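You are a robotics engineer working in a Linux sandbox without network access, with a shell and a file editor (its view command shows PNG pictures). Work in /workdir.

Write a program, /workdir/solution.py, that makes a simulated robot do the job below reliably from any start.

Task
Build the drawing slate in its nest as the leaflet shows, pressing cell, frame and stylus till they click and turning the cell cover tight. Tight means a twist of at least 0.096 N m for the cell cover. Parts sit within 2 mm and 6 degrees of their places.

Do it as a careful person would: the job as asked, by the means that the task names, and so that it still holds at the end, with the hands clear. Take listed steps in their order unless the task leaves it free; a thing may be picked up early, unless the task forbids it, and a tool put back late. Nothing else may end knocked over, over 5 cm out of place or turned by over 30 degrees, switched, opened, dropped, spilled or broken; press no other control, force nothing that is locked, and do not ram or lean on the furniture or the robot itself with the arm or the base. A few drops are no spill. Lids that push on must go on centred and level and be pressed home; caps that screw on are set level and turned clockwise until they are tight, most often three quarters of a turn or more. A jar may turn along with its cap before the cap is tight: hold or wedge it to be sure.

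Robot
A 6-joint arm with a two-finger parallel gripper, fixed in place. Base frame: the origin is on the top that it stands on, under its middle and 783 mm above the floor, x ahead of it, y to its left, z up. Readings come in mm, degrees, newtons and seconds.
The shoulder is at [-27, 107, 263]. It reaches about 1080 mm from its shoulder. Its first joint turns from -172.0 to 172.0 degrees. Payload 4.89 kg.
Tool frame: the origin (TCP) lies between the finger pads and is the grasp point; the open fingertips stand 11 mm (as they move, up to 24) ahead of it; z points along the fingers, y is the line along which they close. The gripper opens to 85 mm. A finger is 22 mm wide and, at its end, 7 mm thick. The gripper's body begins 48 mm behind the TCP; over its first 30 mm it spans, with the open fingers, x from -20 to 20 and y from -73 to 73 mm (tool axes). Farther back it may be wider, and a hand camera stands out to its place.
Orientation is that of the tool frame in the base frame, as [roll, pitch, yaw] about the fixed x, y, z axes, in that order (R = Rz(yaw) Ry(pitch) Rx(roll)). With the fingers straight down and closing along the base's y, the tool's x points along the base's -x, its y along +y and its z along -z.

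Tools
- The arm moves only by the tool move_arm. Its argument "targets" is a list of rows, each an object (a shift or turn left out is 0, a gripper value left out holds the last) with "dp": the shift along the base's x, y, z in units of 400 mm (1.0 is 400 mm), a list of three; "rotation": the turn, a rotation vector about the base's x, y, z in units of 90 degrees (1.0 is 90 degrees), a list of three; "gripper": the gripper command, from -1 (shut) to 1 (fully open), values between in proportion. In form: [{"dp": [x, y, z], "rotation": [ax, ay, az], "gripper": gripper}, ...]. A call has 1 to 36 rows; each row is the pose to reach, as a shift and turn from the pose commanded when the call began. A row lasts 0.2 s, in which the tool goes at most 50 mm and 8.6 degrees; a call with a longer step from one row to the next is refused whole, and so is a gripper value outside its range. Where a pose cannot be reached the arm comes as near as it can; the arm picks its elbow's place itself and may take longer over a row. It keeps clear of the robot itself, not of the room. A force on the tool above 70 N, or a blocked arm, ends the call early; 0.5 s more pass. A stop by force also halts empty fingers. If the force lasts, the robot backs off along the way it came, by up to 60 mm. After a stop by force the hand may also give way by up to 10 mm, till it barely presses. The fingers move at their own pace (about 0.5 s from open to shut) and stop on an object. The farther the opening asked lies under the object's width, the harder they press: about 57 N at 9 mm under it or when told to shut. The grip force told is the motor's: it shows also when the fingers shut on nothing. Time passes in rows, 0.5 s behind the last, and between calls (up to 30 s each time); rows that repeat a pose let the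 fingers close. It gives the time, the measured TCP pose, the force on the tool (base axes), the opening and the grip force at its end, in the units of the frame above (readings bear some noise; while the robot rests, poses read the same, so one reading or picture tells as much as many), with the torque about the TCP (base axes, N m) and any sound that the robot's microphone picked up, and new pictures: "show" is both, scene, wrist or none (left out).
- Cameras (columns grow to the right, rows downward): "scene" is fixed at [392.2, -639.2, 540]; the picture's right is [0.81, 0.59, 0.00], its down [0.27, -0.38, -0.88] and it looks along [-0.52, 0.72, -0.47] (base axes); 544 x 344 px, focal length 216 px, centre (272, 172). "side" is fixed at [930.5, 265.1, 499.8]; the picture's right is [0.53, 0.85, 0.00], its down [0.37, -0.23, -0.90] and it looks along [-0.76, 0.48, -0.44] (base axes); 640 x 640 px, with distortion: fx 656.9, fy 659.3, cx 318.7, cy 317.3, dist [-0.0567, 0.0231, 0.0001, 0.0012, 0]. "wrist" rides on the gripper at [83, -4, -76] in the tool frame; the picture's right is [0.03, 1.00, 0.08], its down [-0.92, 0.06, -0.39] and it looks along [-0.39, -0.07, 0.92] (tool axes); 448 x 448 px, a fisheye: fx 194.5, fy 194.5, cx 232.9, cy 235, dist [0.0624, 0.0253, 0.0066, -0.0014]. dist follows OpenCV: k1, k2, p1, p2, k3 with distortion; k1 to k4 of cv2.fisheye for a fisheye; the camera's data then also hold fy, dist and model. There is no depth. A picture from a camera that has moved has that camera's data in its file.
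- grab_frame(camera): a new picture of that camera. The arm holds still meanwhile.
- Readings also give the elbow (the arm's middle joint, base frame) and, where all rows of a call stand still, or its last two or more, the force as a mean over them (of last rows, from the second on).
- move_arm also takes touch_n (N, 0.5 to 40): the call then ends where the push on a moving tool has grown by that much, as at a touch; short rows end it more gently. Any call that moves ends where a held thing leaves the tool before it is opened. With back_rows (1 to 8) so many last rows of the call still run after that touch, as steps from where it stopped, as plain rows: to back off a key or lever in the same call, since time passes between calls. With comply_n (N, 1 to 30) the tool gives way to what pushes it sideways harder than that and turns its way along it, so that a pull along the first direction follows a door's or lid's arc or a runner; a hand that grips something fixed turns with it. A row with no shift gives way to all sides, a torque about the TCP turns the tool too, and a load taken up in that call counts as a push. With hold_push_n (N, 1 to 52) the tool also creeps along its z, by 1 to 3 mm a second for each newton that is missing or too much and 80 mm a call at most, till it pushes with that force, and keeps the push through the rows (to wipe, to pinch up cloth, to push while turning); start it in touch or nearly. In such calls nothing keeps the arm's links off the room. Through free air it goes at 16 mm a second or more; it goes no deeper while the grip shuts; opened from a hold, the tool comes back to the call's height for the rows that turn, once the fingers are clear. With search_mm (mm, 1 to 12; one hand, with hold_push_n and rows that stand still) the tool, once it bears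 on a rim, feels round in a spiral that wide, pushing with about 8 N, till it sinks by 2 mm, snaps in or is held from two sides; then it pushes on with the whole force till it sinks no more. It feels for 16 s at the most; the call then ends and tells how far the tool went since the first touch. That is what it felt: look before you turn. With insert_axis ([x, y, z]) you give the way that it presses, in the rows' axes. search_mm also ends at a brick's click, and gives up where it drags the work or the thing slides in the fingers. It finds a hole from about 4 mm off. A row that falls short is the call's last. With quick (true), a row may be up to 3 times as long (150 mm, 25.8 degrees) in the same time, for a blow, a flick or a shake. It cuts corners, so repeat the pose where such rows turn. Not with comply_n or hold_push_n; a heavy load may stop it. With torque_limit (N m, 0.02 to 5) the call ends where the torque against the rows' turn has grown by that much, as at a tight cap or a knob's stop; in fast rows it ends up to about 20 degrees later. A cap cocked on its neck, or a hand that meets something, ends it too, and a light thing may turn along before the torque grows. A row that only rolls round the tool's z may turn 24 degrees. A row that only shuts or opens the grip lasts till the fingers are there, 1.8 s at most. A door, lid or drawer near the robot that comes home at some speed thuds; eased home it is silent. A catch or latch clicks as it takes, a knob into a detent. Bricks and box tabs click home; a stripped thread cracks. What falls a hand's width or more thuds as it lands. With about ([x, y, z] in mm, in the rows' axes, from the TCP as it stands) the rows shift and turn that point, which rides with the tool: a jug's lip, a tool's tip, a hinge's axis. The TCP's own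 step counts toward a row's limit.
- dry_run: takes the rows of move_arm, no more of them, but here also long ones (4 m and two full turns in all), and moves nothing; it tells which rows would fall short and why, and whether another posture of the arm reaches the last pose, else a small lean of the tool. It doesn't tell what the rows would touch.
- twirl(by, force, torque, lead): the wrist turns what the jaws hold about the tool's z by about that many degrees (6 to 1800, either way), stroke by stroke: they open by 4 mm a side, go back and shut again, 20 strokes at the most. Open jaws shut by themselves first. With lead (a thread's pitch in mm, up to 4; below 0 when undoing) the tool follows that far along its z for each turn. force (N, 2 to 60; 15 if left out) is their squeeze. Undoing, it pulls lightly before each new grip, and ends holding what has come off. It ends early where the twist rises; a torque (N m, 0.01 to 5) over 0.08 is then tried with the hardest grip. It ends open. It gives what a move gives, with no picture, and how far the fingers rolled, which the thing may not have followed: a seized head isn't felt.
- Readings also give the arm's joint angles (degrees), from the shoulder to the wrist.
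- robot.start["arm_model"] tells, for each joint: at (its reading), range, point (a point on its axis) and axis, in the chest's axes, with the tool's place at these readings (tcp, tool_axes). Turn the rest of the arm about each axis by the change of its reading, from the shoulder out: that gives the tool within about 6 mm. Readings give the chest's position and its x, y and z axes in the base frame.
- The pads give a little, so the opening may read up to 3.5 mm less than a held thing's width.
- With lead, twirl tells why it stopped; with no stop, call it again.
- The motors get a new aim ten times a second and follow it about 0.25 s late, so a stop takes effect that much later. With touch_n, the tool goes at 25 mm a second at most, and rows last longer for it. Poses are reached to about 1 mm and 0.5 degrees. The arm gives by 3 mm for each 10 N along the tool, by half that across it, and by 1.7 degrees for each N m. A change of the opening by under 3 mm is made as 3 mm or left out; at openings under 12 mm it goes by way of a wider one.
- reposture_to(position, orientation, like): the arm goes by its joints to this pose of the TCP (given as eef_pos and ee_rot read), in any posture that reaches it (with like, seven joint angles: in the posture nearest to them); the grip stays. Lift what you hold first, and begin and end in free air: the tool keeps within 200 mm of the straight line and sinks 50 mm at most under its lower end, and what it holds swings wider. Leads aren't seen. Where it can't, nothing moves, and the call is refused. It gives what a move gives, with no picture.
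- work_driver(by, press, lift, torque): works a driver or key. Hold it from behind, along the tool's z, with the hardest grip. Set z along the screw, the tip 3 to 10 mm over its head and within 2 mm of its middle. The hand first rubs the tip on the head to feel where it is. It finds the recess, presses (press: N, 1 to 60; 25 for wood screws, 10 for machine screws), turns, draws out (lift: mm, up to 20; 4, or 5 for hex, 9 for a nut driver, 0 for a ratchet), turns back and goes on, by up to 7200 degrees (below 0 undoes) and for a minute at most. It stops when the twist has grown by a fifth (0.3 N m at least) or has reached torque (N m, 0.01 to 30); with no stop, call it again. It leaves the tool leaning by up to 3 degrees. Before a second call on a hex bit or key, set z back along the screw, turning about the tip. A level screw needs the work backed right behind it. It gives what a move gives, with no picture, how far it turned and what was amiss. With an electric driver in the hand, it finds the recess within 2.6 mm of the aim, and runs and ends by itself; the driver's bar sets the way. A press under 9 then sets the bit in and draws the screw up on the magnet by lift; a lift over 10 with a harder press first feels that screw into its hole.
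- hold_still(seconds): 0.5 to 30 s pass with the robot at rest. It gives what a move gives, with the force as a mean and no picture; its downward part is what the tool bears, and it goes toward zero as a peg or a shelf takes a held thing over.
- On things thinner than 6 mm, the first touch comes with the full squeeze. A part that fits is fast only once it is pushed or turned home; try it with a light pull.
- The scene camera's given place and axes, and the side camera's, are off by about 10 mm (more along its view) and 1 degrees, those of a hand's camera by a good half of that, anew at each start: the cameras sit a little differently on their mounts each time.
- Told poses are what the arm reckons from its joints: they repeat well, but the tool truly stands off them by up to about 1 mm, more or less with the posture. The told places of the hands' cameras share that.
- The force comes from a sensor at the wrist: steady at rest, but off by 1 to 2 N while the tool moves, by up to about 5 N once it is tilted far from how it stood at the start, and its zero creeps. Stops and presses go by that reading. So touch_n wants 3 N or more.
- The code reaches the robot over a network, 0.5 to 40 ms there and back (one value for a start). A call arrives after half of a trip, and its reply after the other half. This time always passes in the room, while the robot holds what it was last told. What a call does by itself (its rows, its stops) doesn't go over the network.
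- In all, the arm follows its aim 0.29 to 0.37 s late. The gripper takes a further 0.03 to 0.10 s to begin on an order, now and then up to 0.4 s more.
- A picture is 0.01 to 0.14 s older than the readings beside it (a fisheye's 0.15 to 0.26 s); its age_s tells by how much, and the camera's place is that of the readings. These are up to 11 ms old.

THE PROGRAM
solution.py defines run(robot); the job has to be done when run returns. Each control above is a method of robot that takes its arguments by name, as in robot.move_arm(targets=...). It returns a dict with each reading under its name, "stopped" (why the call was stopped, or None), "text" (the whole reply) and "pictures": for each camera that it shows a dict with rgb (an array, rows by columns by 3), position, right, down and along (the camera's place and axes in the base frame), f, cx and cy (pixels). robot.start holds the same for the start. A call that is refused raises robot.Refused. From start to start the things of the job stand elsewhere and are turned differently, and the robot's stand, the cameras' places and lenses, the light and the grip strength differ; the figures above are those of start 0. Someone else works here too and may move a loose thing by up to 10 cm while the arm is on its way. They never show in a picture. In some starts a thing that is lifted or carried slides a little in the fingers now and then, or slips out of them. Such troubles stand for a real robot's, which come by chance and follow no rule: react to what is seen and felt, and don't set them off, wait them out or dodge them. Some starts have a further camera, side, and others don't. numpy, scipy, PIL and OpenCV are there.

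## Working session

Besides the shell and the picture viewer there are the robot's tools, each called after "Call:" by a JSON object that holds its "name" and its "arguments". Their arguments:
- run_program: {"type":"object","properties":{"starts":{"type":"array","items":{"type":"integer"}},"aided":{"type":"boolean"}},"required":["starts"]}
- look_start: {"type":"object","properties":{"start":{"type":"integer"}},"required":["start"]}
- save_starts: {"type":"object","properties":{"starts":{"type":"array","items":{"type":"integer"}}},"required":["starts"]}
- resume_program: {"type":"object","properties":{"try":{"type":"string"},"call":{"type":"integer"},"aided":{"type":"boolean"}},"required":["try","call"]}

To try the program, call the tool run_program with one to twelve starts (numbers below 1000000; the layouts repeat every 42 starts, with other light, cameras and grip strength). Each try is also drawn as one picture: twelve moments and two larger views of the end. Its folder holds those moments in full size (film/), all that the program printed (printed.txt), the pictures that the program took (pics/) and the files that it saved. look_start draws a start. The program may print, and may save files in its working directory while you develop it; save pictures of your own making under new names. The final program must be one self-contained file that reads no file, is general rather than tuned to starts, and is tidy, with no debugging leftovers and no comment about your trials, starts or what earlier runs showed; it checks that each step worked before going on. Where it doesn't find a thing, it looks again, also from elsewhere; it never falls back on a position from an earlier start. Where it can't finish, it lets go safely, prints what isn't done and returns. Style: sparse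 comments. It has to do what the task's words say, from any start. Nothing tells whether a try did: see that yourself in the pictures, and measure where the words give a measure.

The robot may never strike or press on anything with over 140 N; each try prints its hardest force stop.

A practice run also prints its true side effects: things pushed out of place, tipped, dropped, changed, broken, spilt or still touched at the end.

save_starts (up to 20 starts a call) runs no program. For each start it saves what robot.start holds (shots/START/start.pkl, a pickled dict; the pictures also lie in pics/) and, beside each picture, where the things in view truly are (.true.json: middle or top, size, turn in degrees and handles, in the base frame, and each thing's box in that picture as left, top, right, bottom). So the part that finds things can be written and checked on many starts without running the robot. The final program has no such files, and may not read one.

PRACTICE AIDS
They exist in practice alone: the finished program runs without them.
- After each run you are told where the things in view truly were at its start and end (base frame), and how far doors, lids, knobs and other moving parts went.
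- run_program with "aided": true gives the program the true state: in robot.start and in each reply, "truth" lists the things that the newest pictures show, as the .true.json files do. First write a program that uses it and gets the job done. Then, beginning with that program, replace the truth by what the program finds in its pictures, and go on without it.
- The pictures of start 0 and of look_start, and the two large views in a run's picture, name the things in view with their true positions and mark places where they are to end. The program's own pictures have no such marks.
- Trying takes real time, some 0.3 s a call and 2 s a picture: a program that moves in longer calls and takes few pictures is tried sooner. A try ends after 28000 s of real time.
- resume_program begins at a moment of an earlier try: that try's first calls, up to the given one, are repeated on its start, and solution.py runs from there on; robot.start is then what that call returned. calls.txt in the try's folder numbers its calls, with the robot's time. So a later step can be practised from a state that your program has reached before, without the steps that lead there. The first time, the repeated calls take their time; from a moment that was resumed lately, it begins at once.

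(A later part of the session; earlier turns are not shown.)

```bash
cd /workdir && cat src/d2_job.py
```

```text
# ---------------------------------------------------------------- choosing a grip

@dataclass
class Move:
    """A way to take a part to a goal; hold is the tool's pose in the part's frame."""
    cost: float
    hold: Pose
    width: float
    spare: float
    goal: Pose = None


def holds(part, leans):
    asides = (0, -5, 5, -10, 10) if part.name == "slider" else (0, -6, 6) if not part.period else (0,)
    for grip, flip, lean, aside in itertools.product(part.grips, (0, 180), leans, asides):
        shift = np.clip(0.6 * lean, -8, 8) + aside
        if abs(shift) <= max(8, asides[-1]):
            R = down(grip.yaw + flip) @ turn([0, lean, 0])
            rise = max(0, 11 * abs(R[2, 0]) - 0.6)
            middle = grip.at + rise * UP + shift * down(grip.yaw + flip)[:, 0]
            lost = max(0, rise - shift * R[2, 0])
            cost = grip.cost + abs(lean) / 2 + 1.5 * abs(shift) + 2 * abs(aside) + 6 * lost + 20 * max(0, lost - grip.spare)
            yield Move(cost, Pose(middle - R[:, 2] * tip_length(grip.width), R), grip.width, max(0, grip.spare - lost))


@lru_cache
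def finger_points(width, play):
    """The undersides of the fingers as they close on that width from so much farther out."""
    reach = np.arange(0.5, play + 17, 1.3)
    rise = np.interp(reach - play, (7, 7.1, 13, 17), (0, 3.5, 7, 25))
    return np.array([(x, side * (width / 2 + y), tip_length(width) - z)
                     for x in np.linspace(-11, 11, 15) for side in (-1, 1) for y, z in zip(reach, rise)])


def clutter(view, tool, width):
    """How uneven the picture is where the fingers would come down."""
    steps = []
    for side in (-1, 1):
        spots = corners(np.linspace(-12, 12, 13), side * (width / 2 + np.linspace(3, 13, 6)), [tip_length(width)])
        colours = view.sample(view.project(tool(spots))).reshape(13, 6, 3)
        steps += [np.linalg.norm(np.diff(colours, axis=axis), axis=-1).ravel() for axis in (0, 1)]
    return np.clip(np.concatenate(steps) / 30 - 0.5, 0, 1).mean()


# ---------------------------------------------------------------- the job

@dataclass
class Step:
    name: str
    carrier: str   # the part that its seat is on
    seat: tuple
    depth: float   # the height from which it enters the seat
    slack: float   # how far above the seat it may be let go
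    top: float     # the height at which the fingers feel it
    clicks: bool = False


STEPS = [Step("magnet", "back", (-40, 0, FLOOR), 3, 4, 5),
         Step("magnet", "back", (4, 0, FLOOR), 3, 4, 5),
         Step("board", "back", (53, 0, 7.1), 5.6, 2.7, 4.6),
         Step("cell", "board", (0, 15.5, 1.6), 3, 5.6, 3.2, True),
         Step("slider", "back", (16, -37.8, FLOOR), 8, 3.5, 17),
         Step("key", "board", (0, -18.2, 1.6), 4, 2.0, 12.6),
         Step("screen", "back", (-18, 0, 8.9), 5, 1.8, 4),
         Step("frame", "back", (0, 0, 9.5), 11, 3.6, 6.7, True),
         Step("cover", "frame", (53, 15.5, 4.6), 4, 4.0, 13.6),
         Step("stylus", "frame", (-18, 36, 7.7), 7, 4.0, 8, True)]
TIGHT = 1.5 * 0.096  # N m, with a margin for the sensor
POKES = [(0, 0), (1.2, 0), (-1.2, 0), (0, 1.1), (0, -1.1), (2.5, 0), (-2.5, 0)]


class Job:
    def __init__(self, robot):
        self.arm = Arm(robot)
        self.bench, self.taken_from, self.blocked = None, None, []
        self.todo, self.done = list(STEPS), []

    def build(self):
        self.bench = Bench(self.arm)
        for _ in range(len(STEPS) + 6):
            self.bench.seated.append(self.install(self.todo[0]))
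            self.done.append(self.todo.pop(0))
            if not self.todo or self.todo[0].name in ("screen", "frame"):
                self.review()
            if not self.todo:
                return
        raise Missing("parts keep leaving their seats")

    def seat(self, step):
        bench = self.bench
        carrier = next((seen.pose for seen in bench.seated if seen.part.name == step.carrier), bench.slate)
        return carrier @ Pose(np.multiply(step.seat, bench.scale))

    def review(self):
        """Looks whether the loose-fitting parts still sit in place, and takes up again the steps of those that don't."""
        bench = self.bench
        view = bench.look_at(bench.slate([30, -20, 0]), 55)
        for step, seen in list(zip(self.done, bench.seated)):
            if step.name in ("magnet", "slider", "key", "screen") and seen.bareness(view) > 0.15:
                LOG("TROUBLE", step.name, "gone from its seat", seen.bareness(view))
                self.done.remove(step)
                bench.seated.remove(seen)
                bench.leads[step.name].insert(0, seen)
                self.todo = sorted(self.todo + [step], key=STEPS.index)

    def install(self, step):
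        """Gets a part home, whatever comes between; gives it as it then sits."""
        goal, trouble = self.seat(step), "it could not be held the right way"
        self.arm.sounds, self.regrips, self.doubts, self.threaded = "", 0, 0, False
        for _ in range(14):
            try:
                if self.bring(step, goal):
                    self.doubts += 1
                    seen = self.finish(step, goal)
                    self.bench.leads[step.name].pop(0)
                    return replace(seen, pose=spun(seen.pose.yaw, [*seen.pose.p[:2], goal.p[2]]))
            except Trouble as error:
                LOG("TROUBLE", step.name, str(error)[:150])
                trouble = error
                self.let_go()
        raise Missing(f"the {step.name} would not go in: {trouble}")

    def bring(self, step, goal):
        """Puts the part on its seat, or else makes one move toward that; tells which."""
        seen = self.lead = self.uncovered(step.name)
        if self.on_seat(step, seen, goal) and (self.doubts < 2 or self.caught(step)):
            return True
        self.doubts = 0
        if seen.part.body:
            self.stand_up(seen)
            return False

        def seating(seen):
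            goals = [(0, goal @ spun(yaw)) for yaw in range(0, 360, seen.part.period or 15)]
            return self.choose(seen, goals, 6 if step.name in ("magnet", "cell") else 30, max(0.0, step.slack - 1.2))
        move = seating(seen)
        if move.cost > 30:
            stops = [(extra + 10 + 25 * self.regrips + seating(Sighting(seen.part, pose)).cost, pose) for extra, pose in self.stops(seen)]
            detour = self.choose(seen, stops)
            if detour.cost <= move.cost:
                self.regrips += 1
                self.shelve(seen, detour)
                return False
        self.pick(seen, move)
        self.insert(seen.part, move, step)
        return True

    def uncovered(self, name):
        """Finds a part, first moving away what lies on it."""
        bench = self.bench
        seen = bench.find(name)
        for other in bench.others(seen):
            if other.part.name in ("frame", "stylus") and other.distance(seen.outline, 2) < 4:
                other = bench.find(other.part.name)
                if other.distance(seen.outline, 2) < -3:
                    self.shelve(other, self.choose(other, self.clearings(other, (0, -20, 20))))
                    return bench.find(name)
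        return seen

    def rest(self, yaw, ahead=0.0):
        """A bare spot on the back's floor, for changing the grip."""
        return self.bench.slate @ spun(yaw, np.multiply((-18, 24, FLOOR), self.bench.scale) + [0, ahead, 0])

    def stops(self, seen):
        """Where a part may be set down on its way, to be taken anew, each with its cost."""
        if seen.part.size[0] < 22:
            return [(0, self.rest(yaw)) for yaw in range(0, 360, 30)]
        turns = [(10, seen.pose @ spun(yaw)) for yaw in (-25, -15, 15, 25) if seen.part.period]
        return turns + [(cost + 30, pose) for cost, pose in self.clearings(seen, (-60, -35, 35, 60))[:12]]

    def clearings(self, seen, turns):
        """Places beside the nest to set a part down, the nearer and roomier the cheaper."""
        bench, goals = self.bench, []
        for x, y, yaw in itertools.product(range(-420, -130, 12), range(-150, 90, 12), turns):
            there = Sighting(seen.part, spun(seen.pose.yaw + yaw, bench.slate([x, y, 8])))
            outline = there.outline
            room = min([other.distance(outline, 2) for other in bench.others(seen)]
                       + [there.distance(other.pose.p, 2) for other in bench.others(seen)]
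                       + [-box_distance(bench.slate.inv()(outline)[:, :2] - [-300, -30], [200, 175]).max()])
            goals.append((np.linalg.norm(there.pose.p - seen.pose.p) / 10 + 3 * max(0, 20 - room), there.pose))
        return sorted(goals, key=lambda goal: goal[0])[:40]

    def choose(self, seen, goals, most_lean=42, drop=0.0):
        """The best grip that serves both where the part lies and so far above one of the goals."""
        arm, depths = self.arm, self.bench.relief(seen)

        def cost_at(tool, width, play, spare):
            cost = arm.strain(tool, width + 4 * play, (0, 35))
            if cost == np.inf or depths(tool(arm.underside))[1] > -3:
                return np.inf
            deep = depths(tool(finger_points(width, play)))
            return cost + np.interp(deep, (0, spare, spare + 1, spare + 10), (0, 3 * spare, 40, 70)) @ (1, 0.25)
        moves = list(holds(seen.part, range(-most_lean, most_lean + 1, 6)))
        for move in moves:
            tool = seen.pose @ move.hold
            move.cost += cost_at(tool, move.width, 4, move.spare)
            if move.cost < np.inf and seen.views:
                move.cost += 40 * clutter(seen.views[0], tool, move.width)
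                move.cost += 25 * sum(np.linalg.norm(q.p - tool.p) < 7 and abs(q.R[:, 1] @ tool.R[:, 1]) > 0.8 for q in self.blocked)
        best = replace(moves[0], cost=np.inf)
        for move in sorted(moves, key=lambda move: move.cost):
            for extra, goal in goals:
                if move.cost + extra + 1 < best.cost:
                    cost = move.cost + extra + cost_at(goal.shifted(drop * UP) @ move.hold, move.width, 2.5, 0.6)
                    if cost < best.cost:
                        best = replace(move, cost=cost, goal=goal)
        return best

    def pick(self, seen, move):
        """Takes a part, and corrects the move's hold to how it truly sits in the fingers."""
        arm, part, pose = self.arm, seen.part, seen.pose
        if not move.goal:
            raise Missing(f"the {part.name} is out of reach")
        LOG("choose", move.cost, move.width, move.hold.p, "lean", 180 - move.hold.tilt, "yaw", wrap((move.goal @ move.hold).yaw + 180 - self.bench.slate.yaw))
        lowest = move.hold(corners((-11, 11), [0], [tip_length(move.width)]))[:, 2].min()
        across = (pose @ move.hold).R[:, 1]
        above, up = part.size[2] - lowest + 5 + pose.tilt / 6, unit(UP - across * across[2])
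        arm.travel((pose @ move.hold).shifted((above + 6) * up), self.bench.level, move.width + 16)
        views = seen.views + [arm.look()]
        pose, match = refine(views, part.shape, pose, (1, 1, pose.tilt > 1, 2))
        pose = levelled(part, pose)
        LOG("pre", pose.p - seen.pose.p, match, sight=Sighting(part, pose, views))
        if match[-1] < 0.2:
            raise Trouble(f"the {part.name} is no longer there")
        tool = pose @ move.hold
        arm.settle(tool.shifted(above * up), move.width + 8)
        if arm.sink(tool, up):
            LOG("touched", (arm.pose.p - tool.p) @ up)
            if (arm.pose.p - tool.p) @ up > move.spare + 1.8:
                self.blocked.append(tool)
                raise Trouble(f"something is in the way beside the {part.name}")
            arm.push(1.5)
            arm.shift((0.5 + tip_length(move.width) - tip_length(arm.gap)) * up)
        arm.jaws(move.width - 4)
        off = tool.inv()(arm.pose.p) * [1, 0, 1]
        LOG("grip", off, arm.gap - move.width, arm.reply["grasp_force"], shot=1)
        if abs(arm.gap - move.width) > 2.5:
            self.blocked.append(tool)
            raise Trouble(f"the {part.name} was not gripped")
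        move.hold, self.taken_from = move.hold @ Pose(off), arm.pose
        body = corners((-0.5, 0, 0.5), (-0.5, 0, 0.5), [0.5]) * part.size
        arm.load = np.c_[move.hold.inv()(body), np.zeros(len(body))]
        self.lead = seen
        arm.through([arm.aim.shifted(12 * up)], step=5)

    def insert(self, part, move, step):
        """Lowers the held part into its seat, feeling about for it if need be, and lets go."""
        arm, tool = self.arm, move.goal @ move.hold
        above = step.depth + 6
        arm.travel(tool.shifted((above + 5) * UP), self.bench.level + (15 if part.name == "frame" else 0))
        LOG("carried", arm.gap - move.width, shot=1)

        def poke(x, y):
            arm.settle(tool.shifted(tool.R @ [x, y, 0] * [1, 1, 0] + above * UP))
            slid = sag(arm.look(), part, arm.pose @ move.hold.inv())
            arm.feel(above + 3, 1.0)
            LOG("poke", x, y, tool.inv()(arm.pose.p), "slid", slid)
            return arm.pose.p[2] - tool.p[2] - slid
        heights = []
        for x, y in POKES:
            heights.append(poke(x, y))
            if heights[-1] < step.slack or np.ptp(heights) > 1.3:
                break
        if heights[-1] > step.slack and heights[-1] > max(heights) - 1.3:
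            poke(*POKES[np.argmin(heights + 0.15 * np.arange(len(heights)))])
        self.release(move)

    def release(self, move):
        arm = self.arm
        arm.jaws(move.width + 5)
        self.lead.pose, self.taken_from, arm.load = move.goal, None, arm.load[:0]
        arm.through([arm.aim.shifted(16 * UP)], step=5)

    def shelve(self, seen, move):
        """Sets a part down for the while."""
        self.pick(seen, move)
        self.arm.travel((move.goal @ move.hold).shifted(12 * UP), self.bench.level + 15)
        self.arm.feel(32, 1.5)
        LOG("shelved", self.arm.pose.p - (move.goal @ move.hold).p, shot=1)
        self.release(move)

    def stand_up(self, seen):
        """Lays a fallen key or slider on the bare spot with its top to the front, or tips it upright from there."""
        bench, part, pose = self.bench, seen.part, seen.pose
        resting = np.linalg.norm(pose.p - self.rest(0).p) < 6
        views = seen.views
        if resting:
            views = [bench.look_at(pose.p, 36, yaws=[yaw]) for yaw in range(-100, 101, 20)]
        votes = [chamfer_vote(view, part, refine([view], part.shape, pose, (1, 0, 0, 2))[0]) for view in views]
        LOG("votes", np.array(votes), sight=Sighting(part, pose, views))
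        if sum(votes) < 0:
            pose = seen.pose = pose @ spun(180)
        body = pose @ part.body
        way = heading(body.R[:, 2])
        if not resting or abs(wrap(way - bench.slate.yaw + 90)) > 25:
            goals = [(abs(yaw) / 2, self.rest(yaw - 90 + pose.yaw - way)) for yaw in (0, -15, 15, -60, 60, -120, 120, 180)]
            return self.shelve(seen, self.choose(seen, goals))
        length, width = bench.parts[part.name].size[2], abs(np.cross(UP, part.body.R[:, 2])) @ part.size
        R = down(way) @ turn([0, 55, 0])
        corner = pose.p + (min(12.3, 0.83 * length) - length / 2) * body.R[:, 2] + 0.3 * UP
        tool = Pose(corner + R @ [11, 0, -tip_length(width)], R)
        upright = down(bench.slate.yaw + 90) @ turn([0, -35, 0]) @ R.T @ body.R
        goal = Pose(self.rest(0, 6).p, upright) @ part.body.inv()
        self.shelve(seen, Move(0, pose.inv() @ tool, width, 1.5, goal))

    def finish(self, step, goal):
        """Checks by eye that the part is on its seat, drives it home, and checks by touch that it is down."""
        seen = self.check(step, goal)
        if not seen:
            raise Trouble(f"the {step.name} is off its seat")
        home = Pose([*seen.pose.p[:2], goal.p[2]], goal.R)
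        if step.name == "cover":
            self.tighten(home.p, seen.pose.yaw)
        self.press(step, home)
        if step.name in ("board", "frame"):
            seen = self.check(step, goal) or seen
        return seen

    def caught(self, step):
        """Whether the part has clicked or threaded in, and so is not to be pulled off again."""
        return self.threaded or step.clicks and "snap" in self.arm.sounds

    def on_seat(self, step, seen, goal):
        """Whether a part lies on its seat, as far as the eye can tell."""
        off, period = goal.inv() @ seen.pose, seen.part.period
        LOG("CHECK", step.name, off.p, off.yaw, off.tilt) if np.linalg.norm(off.p) < 20 else 0
        if self.caught(step):
            return np.linalg.norm(off.p[:2]) < 5
        askew = seen.part.body or off.tilt > 15 or period and abs(wrap(off.yaw, period)) > 5.5
        return not askew and np.linalg.norm(off.p[:2]) < 2.6 and -3.5 < off.p[2] < step.depth + 1.5

    def check(self, step, goal):
        seen = self.bench.inspect(self.bench.parts[step.name].seated(), goal.p)
        return seen if seen and self.on_seat(step, seen, goal) else None

    def press(self, step, goal):
        arm, k = self.arm, self.bench.scale
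        gap, x, y = np.multiply({"frame": (64, -6, 0), "board": (0, 0, -18.2)}.get(step.name, (0, 0, 0)), k)
        top = goal([x, y, step.top * k])
        tools = [Pose(top + (tip_length(gap) + 8) * UP, down(goal.yaw + yaw)) for yaw in range(0, 360, 180 if gap else 5)]
        arm.travel(min(tools, key=lambda q: (arm.strain(q, gap, (-8, 16)), -arm.clearance(q, gap))), self.bench.level, gap)
        arm.feel(11)
        arm.push(3)
        LOG("press", step.name, arm.tip - top[2])
        if step.name == "magnet" and arm.tip > top[2] + 1.1:
            arm.push(9, search_mm=2.5)
        for force in (8, 14, 20, 27, 34, 42, 50) if step.clicks else ():
            if "snap" not in arm.sounds:
                arm.push(force, **({"search_mm": 2.5} if (step.name, force) == ("cell", 34) else {}))
                LOG("push", force, arm.tip - top[2], arm.sounds)
        for _ in range(1 + step.clicks):
            arm.push(3)
        height = arm.tip - top[2]
        LOG("HEIGHT", step.name, height, arm.sounds)
        arm.shift(12 * UP)
        if abs(height) > 1.2 or step.clicks and "snap" not in arm.sounds and height > 0.6:
            raise Trouble(f"the {step.name} is not down on its seat")

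    def arc(self, axis):
        """The poses of a clockwise stroke about the cover, leaning as far as the leaflet makes it needful."""
        arm, arcs = self.arm, []
        for lean in (0, -3, -6, -9, -12, -16, 5):
            R = down(arm.bearing(axis)) @ turn([0, lean, 0])
            hold = Pose((6.8 * self.bench.scale + 10 * abs(R[2, 0])) * UP - R[:, 2] * tip_length(15), R)
            poses = [spun(yaw, axis) @ hold for yaw in np.arange(150, -151, -1.5)]
            for allowed, run in itertools.groupby(poses, lambda q: arm.allows(q, 30, (0, 12))):
                run = list(run)
                spare = max(0, len(run) - 125) // 2
                arcs.append((allowed * min(len(run), 90) - abs(lean), run[spare:spare + 125]))
        return max(arcs, key=lambda arc: arc[0])[1]

    def tighten(self, axis, fin):
        """Turns the cover by the faces or the ends of its fin, stroke by stroke, till it is tight."""
        arm, arc = self.arm, self.arc(axis)
        for count in range(12):
            stroke = list(itertools.dropwhile(lambda q: abs(wrap(q.yaw - fin, 90)) > 0.8, arc))
            if len(stroke) < 6:
                raise Missing("there is no room to turn the cover")
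            width = self.bench.scale * (4.7 if abs(wrap(stroke[0].yaw - fin, 180)) < 45 else 25)
            arm.travel(stroke[0].shifted(12 * UP), -np.inf if count else self.bench.level, width + 9)
            arm.settle(arm.aim)
            if arm.feel(min(12, 10.5 + count / 2), 1.5) and arm.pose.p[2] > stroke[0].p[2] + 4:
                raise Trouble("the fingers did not get round the cover's fin")
            zero = arm.reply["moment"][2]
            arm.jaws(width - 7)
            LOG("stroke", len(stroke), 180 - stroke[0].tilt, width, arm.gap - width, arm.reply["ft_force"], arm.reply["moment"][2] * 10, zero * 10)
            tight = self.screw(stroke[1:], zero)
            LOG("turned", wrap(stroke[0].yaw - arm.pose.yaw), arm.tip - axis[2], arm.reply["moment"][2] * 10, arm.sounds)
            fin += arm.pose.yaw - stroke[0].yaw
            self.threaded = True
            arm.follow([arm.pose] * 2)
            arm.jaws(width + 9)
            arm.shift((stroke[0].p[2] + 12 - arm.aim.p[2]) * UP, 5)
            if tight:
                return
        raise Trouble("the cover's thread did not take")

    def screw(self, stroke, zero):
        """Runs a stroke, briskly while the cover turns freely and else step by step; tells whether it came tight."""
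        arm, twists = self.arm, []
        while stroke and sum(twists[-3:]) < 3 * TIGHT:
            if len(twists) >= 3 and max(twists[-2:]) < 0.06:
                arm.push(4, stroke[:1] * 2 + stroke[:-1:2] + stroke[-1:], torque_limit=0.1)
                reached = np.argmin([abs(wrap(q.yaw - arm.pose.yaw)) for q in stroke])
                stroke, twists = stroke[reached + 1:], []
                LOG("brisk", len(stroke), arm.reply["moment"][2] * 10)
            else:
                q = stroke.pop(0)
                arm.follow([Pose([*q.p[:2], arm.aim.p[2]], q.R)] * 3)
                twists.append(arm.reply["moment"][2] - zero)
                LOG("twist", twists[-1] * 10)
                if twists[-1] > 2 * TIGHT:
                    return True
        return sum(twists[-3:]) >= 3 * TIGHT

    def let_go(self):
        """Puts back what is held, opens the fingers and lifts them clear."""
        arm = self.arm
        if self.taken_from:
            if "left the tool" in arm.reply["text"] or arm.reply["grasp_force"] < 3:
                self.lead.pose = Pose([*arm.pose.p[:2], self.bench.slate.p[2]])
            else:
                with suppress(Trouble):
                    arm.travel(self.taken_from.shifted(8 * UP), self.bench.level)
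                arm.feel(arm.tip - self.bench.slate.p[2] + 10, 1.5)
        self.taken_from, arm.load = None, arm.load[:0]
        arm.jaws(arm.gap + 6)
        if self.bench:
            arm.shift(max(0.0, self.bench.level - arm.pose.p[2]) * UP, 8)

    def withdraw(self):
        self.let_go()
        if self.bench:
            with suppress(Trouble):
                self.bench.look_at(self.bench.slate([-60, -20, 0]), 140)


def run(robot):
    job = Job(robot)
    try:
        job.build()
    except (Trouble, Missing, robot.Refused) as error:
        print(f"Stopped: {error}. Not done: {', '.join(step.name for step in job.todo)}.")
    job.withdraw()
```

```bash
cd /workdir && cat src/b2_parts.py src/b3_spot.py
```

```text
# ---------------------------------------------------------------- the parts (mm, at nominal size, from their feet)

FLOOR = 2.45
LIGHT, DARK, BLUE, GREEN, YELLOW, RED = (1, 1, 1), (-1, -1, -1), (0, 0, 1), (-0.7, 1, -0.7), (1, 1, -2), (2, -1, -1)


def crest(outline, z, tone=LIGHT, hole=False):
    """The upper edge alone of a wall."""
    return loft(outline, (z - 1, z), solid=False, hole=hole, sharp=True, tone=tone).only(lambda x, y, h: h > z - 0.1)


def ring(outer, inner, z, tone=LIGHT):
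    return crest(outer, z, tone) + crest(inner, z, tone, hole=True)


def tube(outer, inner, heights, tone):
    return loft(circle(outer), heights, solid=False, tone=tone) + loft(circle(inner), heights, hole=True, tone=tone)


RIM = crest(oblong(149.8, 91.7, 7), 8.5, BLUE)
RIBS = (crest(oblong(2.2, 56), 9).at((-61, 0, 0)) + crest(oblong(2.2, 56), 9).at((25, 0, 0))
        + crest(oblong(146.3, 88.2, 5.3), 8.5, hole=True))
for x, y in ((-40, -26), (4, 26)):
    RIBS += ring(circle(23), circle(20.5), 5.5).at((x, 0, 0)) + crest(oblong(15.8, 1.9), 6.6).at((53, y, 0))
LEAFLET = crest(oblong(300, 340, step=4), 2, BLUE).at((150, 170, 0)).only(lambda x, y, z: (x < 100) & (y < 150))
RELIEF = [(oblong(2.2, 56) + [x, 0], 9) for x in (-61, 25)] + [(circle(23) + [x, 0], 5.5) for x in (-40, 4)]
RELIEF += [(oblong(150, 92), FLOOR), (oblong(19, 12) + [16, -37.8], 9)]
for x, y in itertools.product((-1, 1), repeat=2):
    RELIEF += [(oblong(2, 92) + [74 * x, 0], 8.5), (oblong(150, 2) + [0, 45 * y], 8.5), (oblong(16, 2) + [53, 26 * y], 6.6),
               (oblong(2, 10) + [50.4 * x - 18, 27 * y], 13), (oblong(10, 2) + [46 * x - 18, 31.3 * y], 13),
               (circle(4) + [66.2 * x, 37.1 * y], 12.2), (circle(3) + [53 + 10.5 * x, -3.25], 12.2)]


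@dataclass
class Grip:
    at: tuple     # the point midway between the fingertips
    yaw: float
    width: float
    spare: float  # how much higher the fingers would still hold
    cost: float = 0.0


@dataclass
class Part:
    """A part as it rests on one face."""
    name: str
    size: tuple
    shape: Shape
    period: int             # the turn that leaves it the same, 0 if it is round
    grips: list
    yaws: range = range(1)  # the turns to try when matching it
    colour: object = None
    fair: float = 0.5       # the score from which a rough match counts
    sure: float = 0.42      # the share of its edges that a close fit has to find
    sunk: float = 0.0       # how much of it the seat hides
    falls: tuple = ()       # the turns that lay it on a side
    body: Pose = None       # its own frame, if it lies on its side

    def scaled(self, k):
        grips = [replace(grip, at=np.multiply(grip.at, k), width=grip.width * k) for grip in self.grips]
        return replace(self, size=np.multiply(self.size, k), shape=self.shape.at(scale=k), sunk=self.sunk * k, grips=grips)

    def seated(self):
        shape = self.shape.only(lambda x, y, z: (z >= self.sunk) | (abs(self.shape.edges[:, 1, 2]) < 0.1))
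        shape.edges[:, 0, 2] = np.maximum(shape.edges[:, 0, 2], self.sunk)
        return replace(self, shape=shape, falls=())

    def postures(self):
        lying = []
        for axis in self.falls:
            R = turn(axis)
            size = abs(R) @ self.size
            body = Pose(UP * size[2] / 2 - R[:, 2] * self.size[2] / 2, R)
            grips = [Grip(share * size * UP, yaw, width, 0.22 * size[2], cost)
                     for yaw, width in ((0, size[1]), (90, size[0])) for share, cost in ((0.22, 0), (0.42, 20))]
            lying.append(replace(self, size=size, shape=self.shape.at(body.p, R), period=360, yaws=range(0, 180, 10),
                                 body=body, grips=grips))
        return [self] + lying


def round_grips(at, width, spare, cost=0.0):
    return [Grip(at, yaw, width, spare, cost) for yaw in range(0, 180, 15)]


def make_parts(k):
    stroke = crest(oblong(10, 1.7, step=0.7), 3.3, DARK).only(lambda x, y, z: abs(x) > 1)
    cell = loft(circle(20), (0, 3.2)) + stroke + stroke.at(R=turn([0, 0, 90]))
    magnet = loft(circle(18), (0, 0.6, 4.4, 5), (0.6, 0, 0, 0.6))
    board = (loft(oblong(30, 62, 1.5), (0, 1.6), tone=GREEN) + tube(24.7, 21.5, (1.6, 3.6), DARK).at((0, 15.5, 0))
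             + tube(18.7, 16.1, (1.6, 4.6), LIGHT).at((0, -18.2, 0)))
    screen = crest(oblong(94, 55.7), 4, DARK)
    slider = loft(oblong(14, 7, step=1.2), (0, 1.1, 15, 17), (0.6, 0, 0, 1), tone=RED)
    key = loft(circle(14), (0, 11.2, 12.6), (0, 0, 1.2), tone=(3, -1, -3))
    frame = loft(oblong(150, 91.7, 7, 3), (0, 5.6, 6.6), (0, 0, 1.2), solid=False, tone=YELLOW)
    for hole, x, y in ((oblong(88.5, 50, step=3), -18, 0), (circle(23.7), 53, 15.5), (circle(16.8), 53, -18.2),
                       (oblong(17, 9.4), 16, -37.8)):
        frame += loft(hole, (4.8, 6.6), hole=True, tone=YELLOW).at((x, y, 0))
    fin = loft(oblong(25, 4.7, step=1.2), (5.8, 13.6), sharp=True, tone=LIGHT).only(lambda x, y, z: z > 13)
    cover = loft(circle(28.2), (3.5, 5.8)) + fin
    stylus = loft(circle(8), (-47, -37.5, 45, 47), (3.3, 0, 0, 1.3), tone=(-2, 1, 1)).at((0, 0, 4), turn([0, 90, 0]))
    edges = [Grip((x, 0, -3.3), 0, 62, 1.8, abs(x + 4)) for x in (-4, -8, 0)]
    rails = [Grip((x, y, 1.7), 0, 20.9, 2, abs(x) / 10) for x, y in ((-6, -35.4), (-20, -35.4), (-40, -35.4), (-6, 35.4), (-28, 35.4))]
    parts = [Part("magnet", (18, 18, 5), magnet, 0, round_grips((0, 0, 0.2), 18, 1.5), sunk=2),
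             Part("board", (30, 62, 4.6), board, 360, edges + round_grips((0, -18.2, 1.2), 18.7, 1.0, 70), range(0, 360, 5),
                  fair=0.27),
             Part("cell", (20, 20, 3.2), cell, 0, round_grips((0, 0, -1.3), 20, 2.0), range(0, 90, 15), fair=0.33, sunk=1.5),
             Part("slider", (14, 7, 17), slider, 180, [Grip((0, 0, 9), 0, 7, 2.5), Grip((0, 0, 9), 90, 14, 2, 8)],
                  range(0, 180, 10), is_red, sunk=5.5, falls=((0, 90, 0), (90, 0, 0))),
             Part("key", (14, 14, 12.6), key, 0, round_grips((0, 0, 2.5), 14, 4), colour=is_orange, sunk=3, falls=((0, 90, 0),)),
             Part("screen", (96, 58, 4), screen, 180, [Grip((x, 0, -2), 0, 58, 3, abs(x) / 3) for x in (0, -8, 8, -18, 18)],
                  range(0, 180, 3), fair=0.6),
             Part("frame", (150, 92, 6.6), frame, 360, rails + [Grip((-68.6, 0, 1.7), 90, 12.8, 2, 8)], range(0, 360, 180),
                  is_yellow, sure=0.28),
             Part("cover", (28, 28, 13.6), cover, 0, round_grips((0, 0, 1), 28.2, 2.2), range(0, 180, 12), fair=0.4, sure=0.5),
             Part("stylus", (94, 8, 8), stylus, 360, [Grip((x, 0, 0.8), 0, 8, 1.8, abs(x) / 4) for x in (0, -12, 12)],
                  range(0, 360, 180), is_teal)]
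    return {part.name: part.scaled(k) for part in parts}


def is_red(rgb):
    return tinted(rgb, 355, 20, 0.5)


def is_orange(rgb):
    return tinted(rgb, 32, 20, 0.45)


def is_yellow(rgb):
    return tinted(rgb, 56, 20, 0.25)


def is_teal(rgb):
    return tinted(rgb, 182, 20, 0.38, 95)


def is_green(rgb):
    return tinted(rgb, 150, 28, 0.35, 55)


def is_grey(rgb):
    return rgb.min(-1) > 0.72 * rgb.max(-1)


def is_blue(rgb):
    return tinted(rgb, 220, 30, 0.35)


def calibrate(views, rough, level_known=False):
    """Fits the back's pose and size together with the camera's seat on the hand."""
    mount = views[0].mount
    slate, seat, scale = rough, Pose(mount.p, mount.R), 1.0
    spread = [4, 4, 8, 0.5, 0.5, 0.5, 8, 8, 0 if level_known else 8, 0.03, 0.03, 3, 0.04]
    for shape, inside, reaches in ((RIM, is_blue, (24, 16, 12, 9, 6, 4, 3)), (RIM + RIBS, None, (4, 3, 3, 2, 2, 1.5, 1.5))):
        def build(x):
            mount.p, mount.R = seat.p + x[:3], seat.R @ turn(x[3:6])
            return shape.at(slate.p + x[6:9], turn(x[9:12]) @ slate.R, scale + x[12])
        x, found = fit(views, build, spread, inside, reaches)
        slate, seat, scale = Pose(slate.p + x[6:9], turn(x[9:12]) @ slate.R), Pose(mount.p, mount.R), scale + x[12]
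    return slate, scale, found.min()


def refine(views, shape, pose, spread, inside=None, reaches=(4, 3, 2, 1.5)):
    """Fits a pose; spread is how far it may be out sideways, upward, in tilt and in yaw."""
    def moved(x):
        return Pose(pose.p + x[:3], pose.R @ turn(x[3:]))

    def build(x):
        return shape.at(moved(x).p, moved(x).R)
    x, found = fit(views, build, np.repeat(spread, (2, 1, 2, 1)), inside, reaches)
    return moved(x), found


# ---------------------------------------------------------------- spotting parts

def sweep(plan, shape, yaws):
    """How well a shape's upper edges match at each place of a plan, and at which yaw."""
    smooth = cv2.GaussianBlur(plan.rgb, (0, 0), 0.7)
    slopes = np.stack([cv2.Sobel(smooth, -1, *order, scale=0.25) for order in ((1, 0), (0, 1))])
    size = np.sqrt((slopes ** 2).sum((0, 3))) + 10
    tones, kinds, counts = np.unique(shape.tone, axis=0, return_inverse=True, return_counts=True)
    maps, scores, pad, n = {}, [], int(60 / plan.step), len(size)
    for yaw in yaws:
        sums = np.zeros((len(tones), n, n), np.float32)
        for (point, _, *faces), kind in zip(shape.edges @ turn([0, 0, yaw]).T, kinds.ravel()):
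            way, tone = round(heading(sum(faces)) / 15) % 24, np.float32(unit(tones[kind]))
            if (way, kind) not in maps:
                across, along = np.tensordot(np.float32(turn([0, 0, 180 - 15 * way])[:2, :2]), slopes, 1)
                step = (across @ tone if tone.any() else np.linalg.norm(across, axis=-1)) - 0.7 * np.linalg.norm(along, axis=-1)
                maps[way, kind] = np.pad(np.maximum(-0.2, step / size) * plan.clear / np.float32(counts[kind]), pad)
            column, row = np.int32(np.round(point[:2] / plan.step)) + pad
            sums[kind] += maps[way, kind][row:row + n, column:column + n]
        scores.append(np.sqrt(np.maximum(sums, 0)).mean(0) ** 2)
    return np.max(scores, 0), np.array(yaws)[np.argmax(scores, 0)]


def spot(view, part, level, free):
    """Where the part may lie on about that level, as rough poses with their scores."""
    shape = part.shape.only(lambda x, y, z: part.shape.shown(1e4 * UP)[0])
    top = part.size[2] * 0.7 if part.colour else shape.edges[:, 0, 2].mean()
    height = view.pose.p[2] - level - top
    plan = Plan(view, Pose([*view.pose.p[:2], level + top]), 2.2 * height, height / 160)
    plan.clear &= free(part, view.pose.p, plan.points)
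    results = []
    if part.colour:
        mask = cv2.medianBlur(np.uint8(part.colour(plan.rgb)), 3)
        for operation in (cv2.MORPH_CLOSE, cv2.MORPH_OPEN):
            mask = cv2.morphologyEx(mask, operation, disc(1.9 / plan.step))
        area = part.size[0] * part.size[1]
        for blob in blobs(plan, mask > 0, area / 8, area * 4):
            miss = min(abs(np.log(np.sort(p.size[:2]) / (blob.width, blob.length))).sum() for p in part.postures())
            results.append((np.exp(-0.7 * miss), Pose(blob.p - top * UP, turn([0, 0, blob.yaw]))))
        return sorted(results, key=lambda result: -result[0])

    def share(mask, size):
        return cv2.blur(np.float32(mask), (int(size / plan.step) | 1,) * 2)
    scores, yaws = sweep(plan, shape.only(lambda x, y, z: np.arange(len(x)) % (len(x) // 90 + 1) == 0), part.yaws)
    if part.name == "board":
        scores *= share(is_green(plan.rgb), 28) > 0.15
    else:
        scores *= share(is_grey(plan.rgb), part.size[1] * 0.6) > 0.85
        scores *= (part.name == "cover") | (share(is_yellow(plan.rgb), 30) < 0.35)
    for _ in range(4):
        _, score, _, cell = cv2.minMaxLoc(scores)
        results.append((score, Pose(plan.place(cell) - top * UP, turn([0, 0, yaws[cell[::-1]]]))))
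        cv2.circle(scores, cell, int(12 / plan.step), 0, -1)
    return [result for result in results if result[0] > part.fair / 2]


def levelled(part, pose):
    """The same pose, but with no roll about the stylus's own axis."""
    if part.name != "stylus":
        return pose
    side = unit(np.cross(UP, pose.R[:, 0]))
    R = np.array([pose.R[:, 0], side, np.cross(pose.R[:, 0], side)]).T
    return Pose(pose(UP * part.size[2] / 2) - R[:, 2] * part.size[2] / 2, R)


def polish(views, part, pose):
    """Fits a part from close by; a tilt is taken only where it plainly fits better."""
    flat, flat_found = refine(views, part.shape, pose, (1.5, 1.5, 0, 4))
    free, free_found = refine(views, part.shape, pose, (1.5, 1.5, 6, 4))
    if part.size[0] > 80 or free_found.mean() > flat_found.mean() + 0.08:
        return levelled(part, free), free_found
    return flat, flat_found


def propped(views, part, pose, found):
    """Tries whether a part that matches poorly leans on something."""
    middle = pose(UP * part.size[2] / 2)
    ray = unit(views[0].pose.p - middle)
    poses = [Pose(middle + rise * ray, turn(tilt * turn([0, 0, way])[0]) @ pose.R) @ Pose(-UP * part.size[2] / 2)
             for tilt in (10, 20, 32, 45) for way in range(0, 360, 30) for rise in range(-6, 7, 2)]
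    leaning, better = refine(views, part.shape, search(views, part.shape, poses, 2, 1)[0], (1.5, 1.5, 8, 8))
    return (leaning, better) if better.mean() > max(0.55, found.mean() + 0.12) else (pose, found)


def measure(views, part, rough):
    """The posture, pose and match of a part that the first of several views has spotted."""
    ray = (rough.p - views[0].pose.p) / (rough.p - views[0].pose.p)[2]
    levels = [rough.shifted(ray * rise) for rise in range(-14, 21, 2)]
    if part.name == "frame":
        starts = [(part, refine(views, part.shape, rough @ spun(yaw), (4, 6, 8, 5), part.colour, (14, 14, 10, 7, 4))[0])
                  for yaw in part.yaws]
    elif part.name == "stylus":
        axis, _ = search(views, part.shape, [q @ Pose(R=turn([0, a, 0])) for q in levels for a in range(-15, 16, 5)], 3, 1)
        axis, _ = polish(views, part, axis)
        ends = part.shape.only(lambda x, y, z: abs(x) > 0.38 * part.size[0])
        starts = [(part, search(views, ends, [axis @ spun(yaw, (x, 0, 0)) for x in range(-25, 26)], 0, 1)[0]) for yaw in part.yaws]
    else:
        starts = [(p, search(views, p.shape, [q @ spun(yaw) for q in levels for yaw in (p.yaws if p.colour else [0])], 2, 1)[0])
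                  for p in part.postures()]
    results = [(posture, *polish(views, posture, pose)) for posture, pose in starts]
    if part.size[0] < 80 and all(found.mean() < 0.68 for _, _, found in results):
        results = [(result[0], *propped(views, *result)) for result in results]
    return max(results, key=lambda r: r[2].mean() + search(views, r[0].shape, [r[1]], 0, 1)[1])


def sag(view, part, pose):
    """How far a held part has slid down from a pose; the fingers' shadow may spoil its colours."""
    shape = part.shape + Shape(part.shape.edges, part.shape.traits * [1, 0, 0, 0])
    return max(np.arange(0, 7, 0.5), key=lambda z: search([view], shape, [pose.shifted(-z * UP)], 0, 1)[1] - z / 80)


def chamfer_vote(view, part, pose):
    """Positive where the outline of a lying part has its blunted corners at the end that the pose says."""
    ways = turn(np.outer(np.arange(0, 360, 3), UP))[:, :2, 0]

    def lopsidedness(outline):
        extent = (outline @ ways.T).max(0) + (outline @ ways.T).min(0)
        return extent - ways @ np.linalg.lstsq(ways, extent, rcond=None)[0]
    outlines = [view.project((pose @ spun(yaw))(part.shape.edges[:, 0])) for yaw in (0, 180)]
    middle = view.project(pose(UP * part.size[2] / 2))
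    radii = (((np.vstack(outlines) - middle) @ ways.T).max(0) / np.maximum(ways @ ways.T, 1e-3)).min(1)
    offsets = np.arange(-3.5, 3.01, 0.25)
    falls = np.maximum(0, -np.diff(view.sample(middle + (radii[:, None] + offsets)[..., None] * ways[:, None])[..., 0])) ** 2
    radii += falls @ (offsets[1:] - 0.125) / (falls.sum(1) + 1e-6)
    said, other, seen = map(lopsidedness, outlines + [middle + radii[:, None] * ways])
    return (2 * seen - said - other) @ (said - other) / ((said - other) @ (said - other))
```

```bash
cd /workdir && cat dev/geo.py dev/drop.py dev/at.py dev/lg.sh dev/trk.py; python dev/sum.py 037
```

```text
import sys; sys.path.insert(0,'/workdir/dev')
from lib import *
class NS(dict):
    __getattr__=dict.__getitem__
_ob=oblong
def rect(l,w,l0,w0,r=0): return _ob(l0,w0,r)*[l/l0,w/w0]
def circ(d,d0): return circle(d0)*d/d0
def prism(o,z0,z1,full=False,**k):
    s=loft(o,(0,2),sharp=True,**{'tone':(1,1,1),**k}); s=s.only(lambda x,y,z:(z>1.9)|full); e=s.edges.copy(); e[:,0,2]=z0+e[:,0,2]/2*(z1-z0)
    sol=[(n,np.where(n[:,2]>.9,z1,np.where(n[:,2]<-.9,-z0,d))) for n,d in s.solids]
    return Shape(e,s.traits,sol)
def pfit(views,model,P,reaches=(4,3,2,1.5),inside=None):
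    names=list(P); x0=np.array([P[n][0] for n in names],float)
    b=lambda x: model(NS(zip(names,x0+x)))
    x,q=fit(views,b,[P[n][1] for n in names],inside,reaches)
    r=NS(zip(names,x0+x)); print(' '.join(f'{n}={r[n]:.2f}' for n in names if P[n][1]),'q',q.round(2))
    return r,b(x)
def over(v,shape,P,size,n=500,up=None,r=.8):
    z=Zoom(v,P,size,n,up); seen,o=shape.shown(v.pose.p)
    return z.dots(shape.edges[seen&o,0],(0,0,255),r).dots(shape.edges[seen&~o,0],(0,255,255),r).im
def backmodel(p):
    k=1.005
    s=prism(rect(p.L,p.W,150,92,7),0,p.H,solid=False,tone=(-.3,0,1))
    s+=prism(rect(p.L-2*p.t,p.W-2*p.t,146,88,5),p.fl,p.H,hole=True)
    for x in (p.m1,p.m2):
        s+=(prism(circ(p.od,23),p.fl,p.rh,solid=False)+prism(circ(p.id,20),p.fl,p.rh,hole=True)).at([x,p.my,0])
    for x in (p.r1,p.r2): s+=prism(rect(p.rw,56,2,56),p.fl,p.ribh).at([x,0,0])
    for sx in (-1,1):
        for sy in (-1,1):
            s+=prism(rect(9,p.bt,9,2),p.fl,p.bh).at([p.sx+sx*(p.bx-4),sy*(p.by+p.bt/2),0])
            s+=prism(rect(p.bt,9,2,9),p.fl,p.bh).at([p.sx+sx*(p.bx+p.bt/2),sy*(p.by-4),0])
    for x in (p.p1,p.p2): s+=(prism(circ(p.pd,6),p.fl,p.ph)+prism(circ(p.pd2,3),p.ph,p.ph2)).at([x,p.py,0])
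    for y in (p.s1,p.s2): s+=prism(rect(p.sl,p.sw,14,2),p.fl,p.sh).at([p.sxx,y,0])
    s+=(prism(rect(p.kl+2*p.kt,p.kw+2*p.kt,18,11),p.fl,p.kh,solid=False)+prism(rect(p.kl,p.kw,16,9),p.fl,p.kh,hole=True)).at([p.kx,p.ky,0])
    return s.at([p.x,p.y,p.z],turn([p.a,p.b,0])@turn([0,0,p.yaw]),k)
def fake(s):
    p,R,k,cp,cR=pickle.load(open('/workdir/dev/leaf.pkl','rb'))[s]; S=Pose(p,R); tl=(Pose(cp,cR)@Pose(R=turn([-28,0,0]))).inv()
    class Rb: start=pickle.load(open(f'/workdir/shots/{s}/start.pkl','rb'))
    arm=Arm(Rb); arm.room=lambda p: box_distance(tl(p) - [230, 2, 160], [230, 5, 165]); arm.corner=S.inv()(cp)
    return arm,S,k
def replay(run,t):
    """offline Job as it was at the find nearest to time t"""
    V,S,k=runlog(run); d=pickle.load(open(f'/workdir/runs/{run}/log.pkl','rb')); B=min(d['B'],key=lambda b:abs(b['t']-t)); s=int(run.split('start')[1])%42
    class Rb: start=pickle.load(open(f'/workdir/shots/{s}/start.pkl','rb'))
    job=Job(Rb); b=job.bench=Bench.__new__(Bench); b.arm=job.arm; b.slate=S; b.scale=k; b.parts=make_parts(k); b.posts=B['posts']; b.to_leaflet=Pose(*B['leaf'])
    job.arm.room=lambda p: box_distance(b.to_leaflet(p) - [230, 2, 160], [230, 5, 165]); job.arm.exits=b.exits
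    def un(x):
        part=b.parts[x['name']]
        if x['body'] is not None: part=[p for p in part.postures()[1:] if np.allclose(p.body.R,x['body'])][0]
        return Sighting(part,Pose(x['p'],x['R']),x['views'] and [V[i] for i in x['views']])
    b.leads={n:[un(x) for x in l] for n,l in B['leads'].items()}; b.seated=[un(x) for x in B['seated']]
    return job,un(B['seen']),V

# ---- dev only: let go of parts on the way, to practise the recovery
_D=dict(left=None,arm=False)
_ins=Job.insert
def _insert(self,part,move,step):
    if _D['left'] is None:
        _D['rng']=np.random.default_rng(int(np.asarray(self.arm.robot.start['pictures']['wrist']['rgb']).sum())+SEED); _D['left']=list(_D['rng'].choice(DROPS,COUNT,replace=False))
    _D['arm']=part.name in _D['left']
    if _D['arm']: _D['left'].remove(part.name)
    return _ins(self,part,move,step)
Job.insert=_insert
_fol=Arm.follow
def _follow(self,poses,gap=None,**o):
    if not _D['arm']: return _fol(self,poses,gap,**o)
    _D['arm']=False; j=int(_D['rng'].uniform(1,max(2,len(poses)-4))); part=poses[:min(36,j+2)]
    rows=[{"dp": ((q.p - self.aim.p) / 400).tolist(),"rotation": (turn_of(q.R @ self.aim.R.T) / 90).tolist()} for q in part]
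    for r in rows[-2:]: r['gripper']=min(1,(self.gap+5)/42.5-1)
    self.reply=dict(self.robot.move_arm(targets=rows),text='left the tool'); self.aim=part[-1]
    raise Trouble('TEST DROP')
Arm.follow=_follow
# python dev/at.py RUN i,j,k x,y,z size : zoom on an S-frame point
from geo import *
V,S,k=runlog(sys.argv[1]); ims=[]
for i in map(int,sys.argv[2].split(',')):
    im=Zoom(V[i],S(eval(sys.argv[3])),float(sys.argv[4]),330).im; cv2.putText(im,f'{i}',(5,20),0,.6,(255,0,0),2); ims.append(im)
while len(ims)>4 and len(ims)%4: ims.append(ims[0]*0)
cv2.imwrite('v/a.png',np.vstack([np.hstack(ims[i:i+4]) for i in range(0,len(ims),4)]))
# sh dev/lg.sh RUN [from-time] [to-time]
awk -v a=${2:-0} -v b=${3:-99999} '$1>=a && $1<=b' /workdir/runs/$1/log.txt | sed 's/ False//; s/ -\?0\.00 tilt/ t/; s/\(\.[0-9]\)[0-9]/\1/g; s/\[ /[/g; s/ \]/]/g' | cut -c1-150
# python dev/trk.py RUN name : truth track of a thing in S frame
from geo import *
V,S,k=runlog(sys.argv[1]); last=None
for i,v in enumerate(V):
    T=[t for t in v.truth if sys.argv[2] in t['name']]
    if T and T!=last: print(i,v.tag,*[(S.inv()(t['centre']).round(1).tolist(),t['yaw'],t['tilt']) for t in T]); last=T
037_start43 snaps 1 twist [] repokes 0 slid [] cost ['204:96', '237:97'] Fmax 8 [('erase key', [6.1, -41.1, -7.9], 0), ('screen panel', [-293.6, -33.7, -2.1], 0), ('slate frame', [-217.7, 49.3, -5.9], 4), ('cell cover', [-13.8, -217.6, -20.4], 0), ('stylus', [-205.4, -218.2, -23.7], 0)]
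      220 #36 board the board was not gripped
      476 #69 key TEST DROP
037_start45 snaps 3 twist ['1.60'] repokes 4 slid ['494:2.00'] cost ['261:72', '284:99', '319:102'] Fmax 35 ok
      252 #36 board TEST DROP
      274 #39 board something is in the way beside the board
      310 #42 board something is in the way beside the board
      546 #72 key TEST DROP
      705 #95 frame TEST DROP
     1068 #122 stylus TEST DROP
037_start46 snaps 0 twist [] repokes 0 slid [] cost ['197:26', '228:79', '257:105', '281:107', '316:108', '346:109', '374:105', '402:109', '442:109', '469:95', '504:109', '552:104', '584:123', '624:131'] Fmax 9 [('slate circuit board', [-3.4, -5.0, 5.2], 13), ('coin cell', [-137.6, -157.7, -2.7], 0), ('lock slider', [-119.8, 19.3, -9.3], 0), ('erase key', [-48.7, -74.2, -15.2], 0), ('screen panel', [-268.1, -47.4, -2.2], 0), ('slate frame', [-251.5, 75.7, -8.2], 3), ('cell cover', [93.6, -216.2, -20.9], 0), ('stylus', [-228.1, -227.2, -24.2], 0)]
      217 #34 board TEST DROP
      246 #37 board something is in the way beside the board
      271 #40 board something is in the way beside the board
      306 #43 board something is in the way beside the board
      336 #47 board it slipped out of the fingers
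      362 #51 board the board was not gripped
      391 #54 board something is in the way beside the board
      431 #58 board it slipped out of the fingers
      458 #62 board it slipped out of the fingers
      493 #65 board something is in the way beside the board
      536 #71 board it slipped out of the fingers
      567 #74 board something is in the way beside the board
      610 #77 board something is in the way beside the board
      646 #80 board something is in the way beside the board
037_start48 snaps 0 twist [] repokes 0 slid [] cost [] Fmax 4 [('slate circuit board', [-244.9, -77.7, -0.7], 0), ('coin cell', [55.0, -171.6, -2.5], 0), ('lock slider', [-31.6, -51.7, -9.1], 0), ('erase key', [14.2, -154.0, -8.8], 0), ('screen panel', [-281.1, -80.9, -2.1], 0), ('slate frame', [-216.4, 37.9, -7.8], 3), ('cell cover', [-52.5, -213.8, -20.3], 0), ('stylus', [-334.1, -199.2, -17.6], 15)]
      109 #20 magnet TEST DROP
037_start49 snaps 1 twist [] repokes 0 slid [] cost [] Fmax 9 [('slate frame', [-33.0, 48.9, -2.9], 12), ('cell cover', [-23.2, -207.3, -20.4], 0), ('stylus', [-348.6, 5.8, -18.7], 165)]
      104 #18 magnet TEST DROP
      573 #80 screen TEST DROP
      668 #94 frame TEST DROP
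037_start50 snaps 0 twist [] repokes 0 slid [] cost ['283:29'] Fmax 5 [('coin cell', [58.6, -136.8, -10.7], 180), ('lock slider', [143.5, -92.2, -4.3], 0), ('erase key', [-44.8, -171.8, -16.2], 0), ('screen panel', [-291.1, -89.3, -3.2], 0), ('slate frame', [-202.0, 76.4, -10.2], 9), ('cell cover', [-109.7, -213.0, -20.9], 0), ('stylus', [-321.6, -206.8, -19.2], 15)]
      236 #35 board TEST DROP
      402 #59 cell TEST DROP
```

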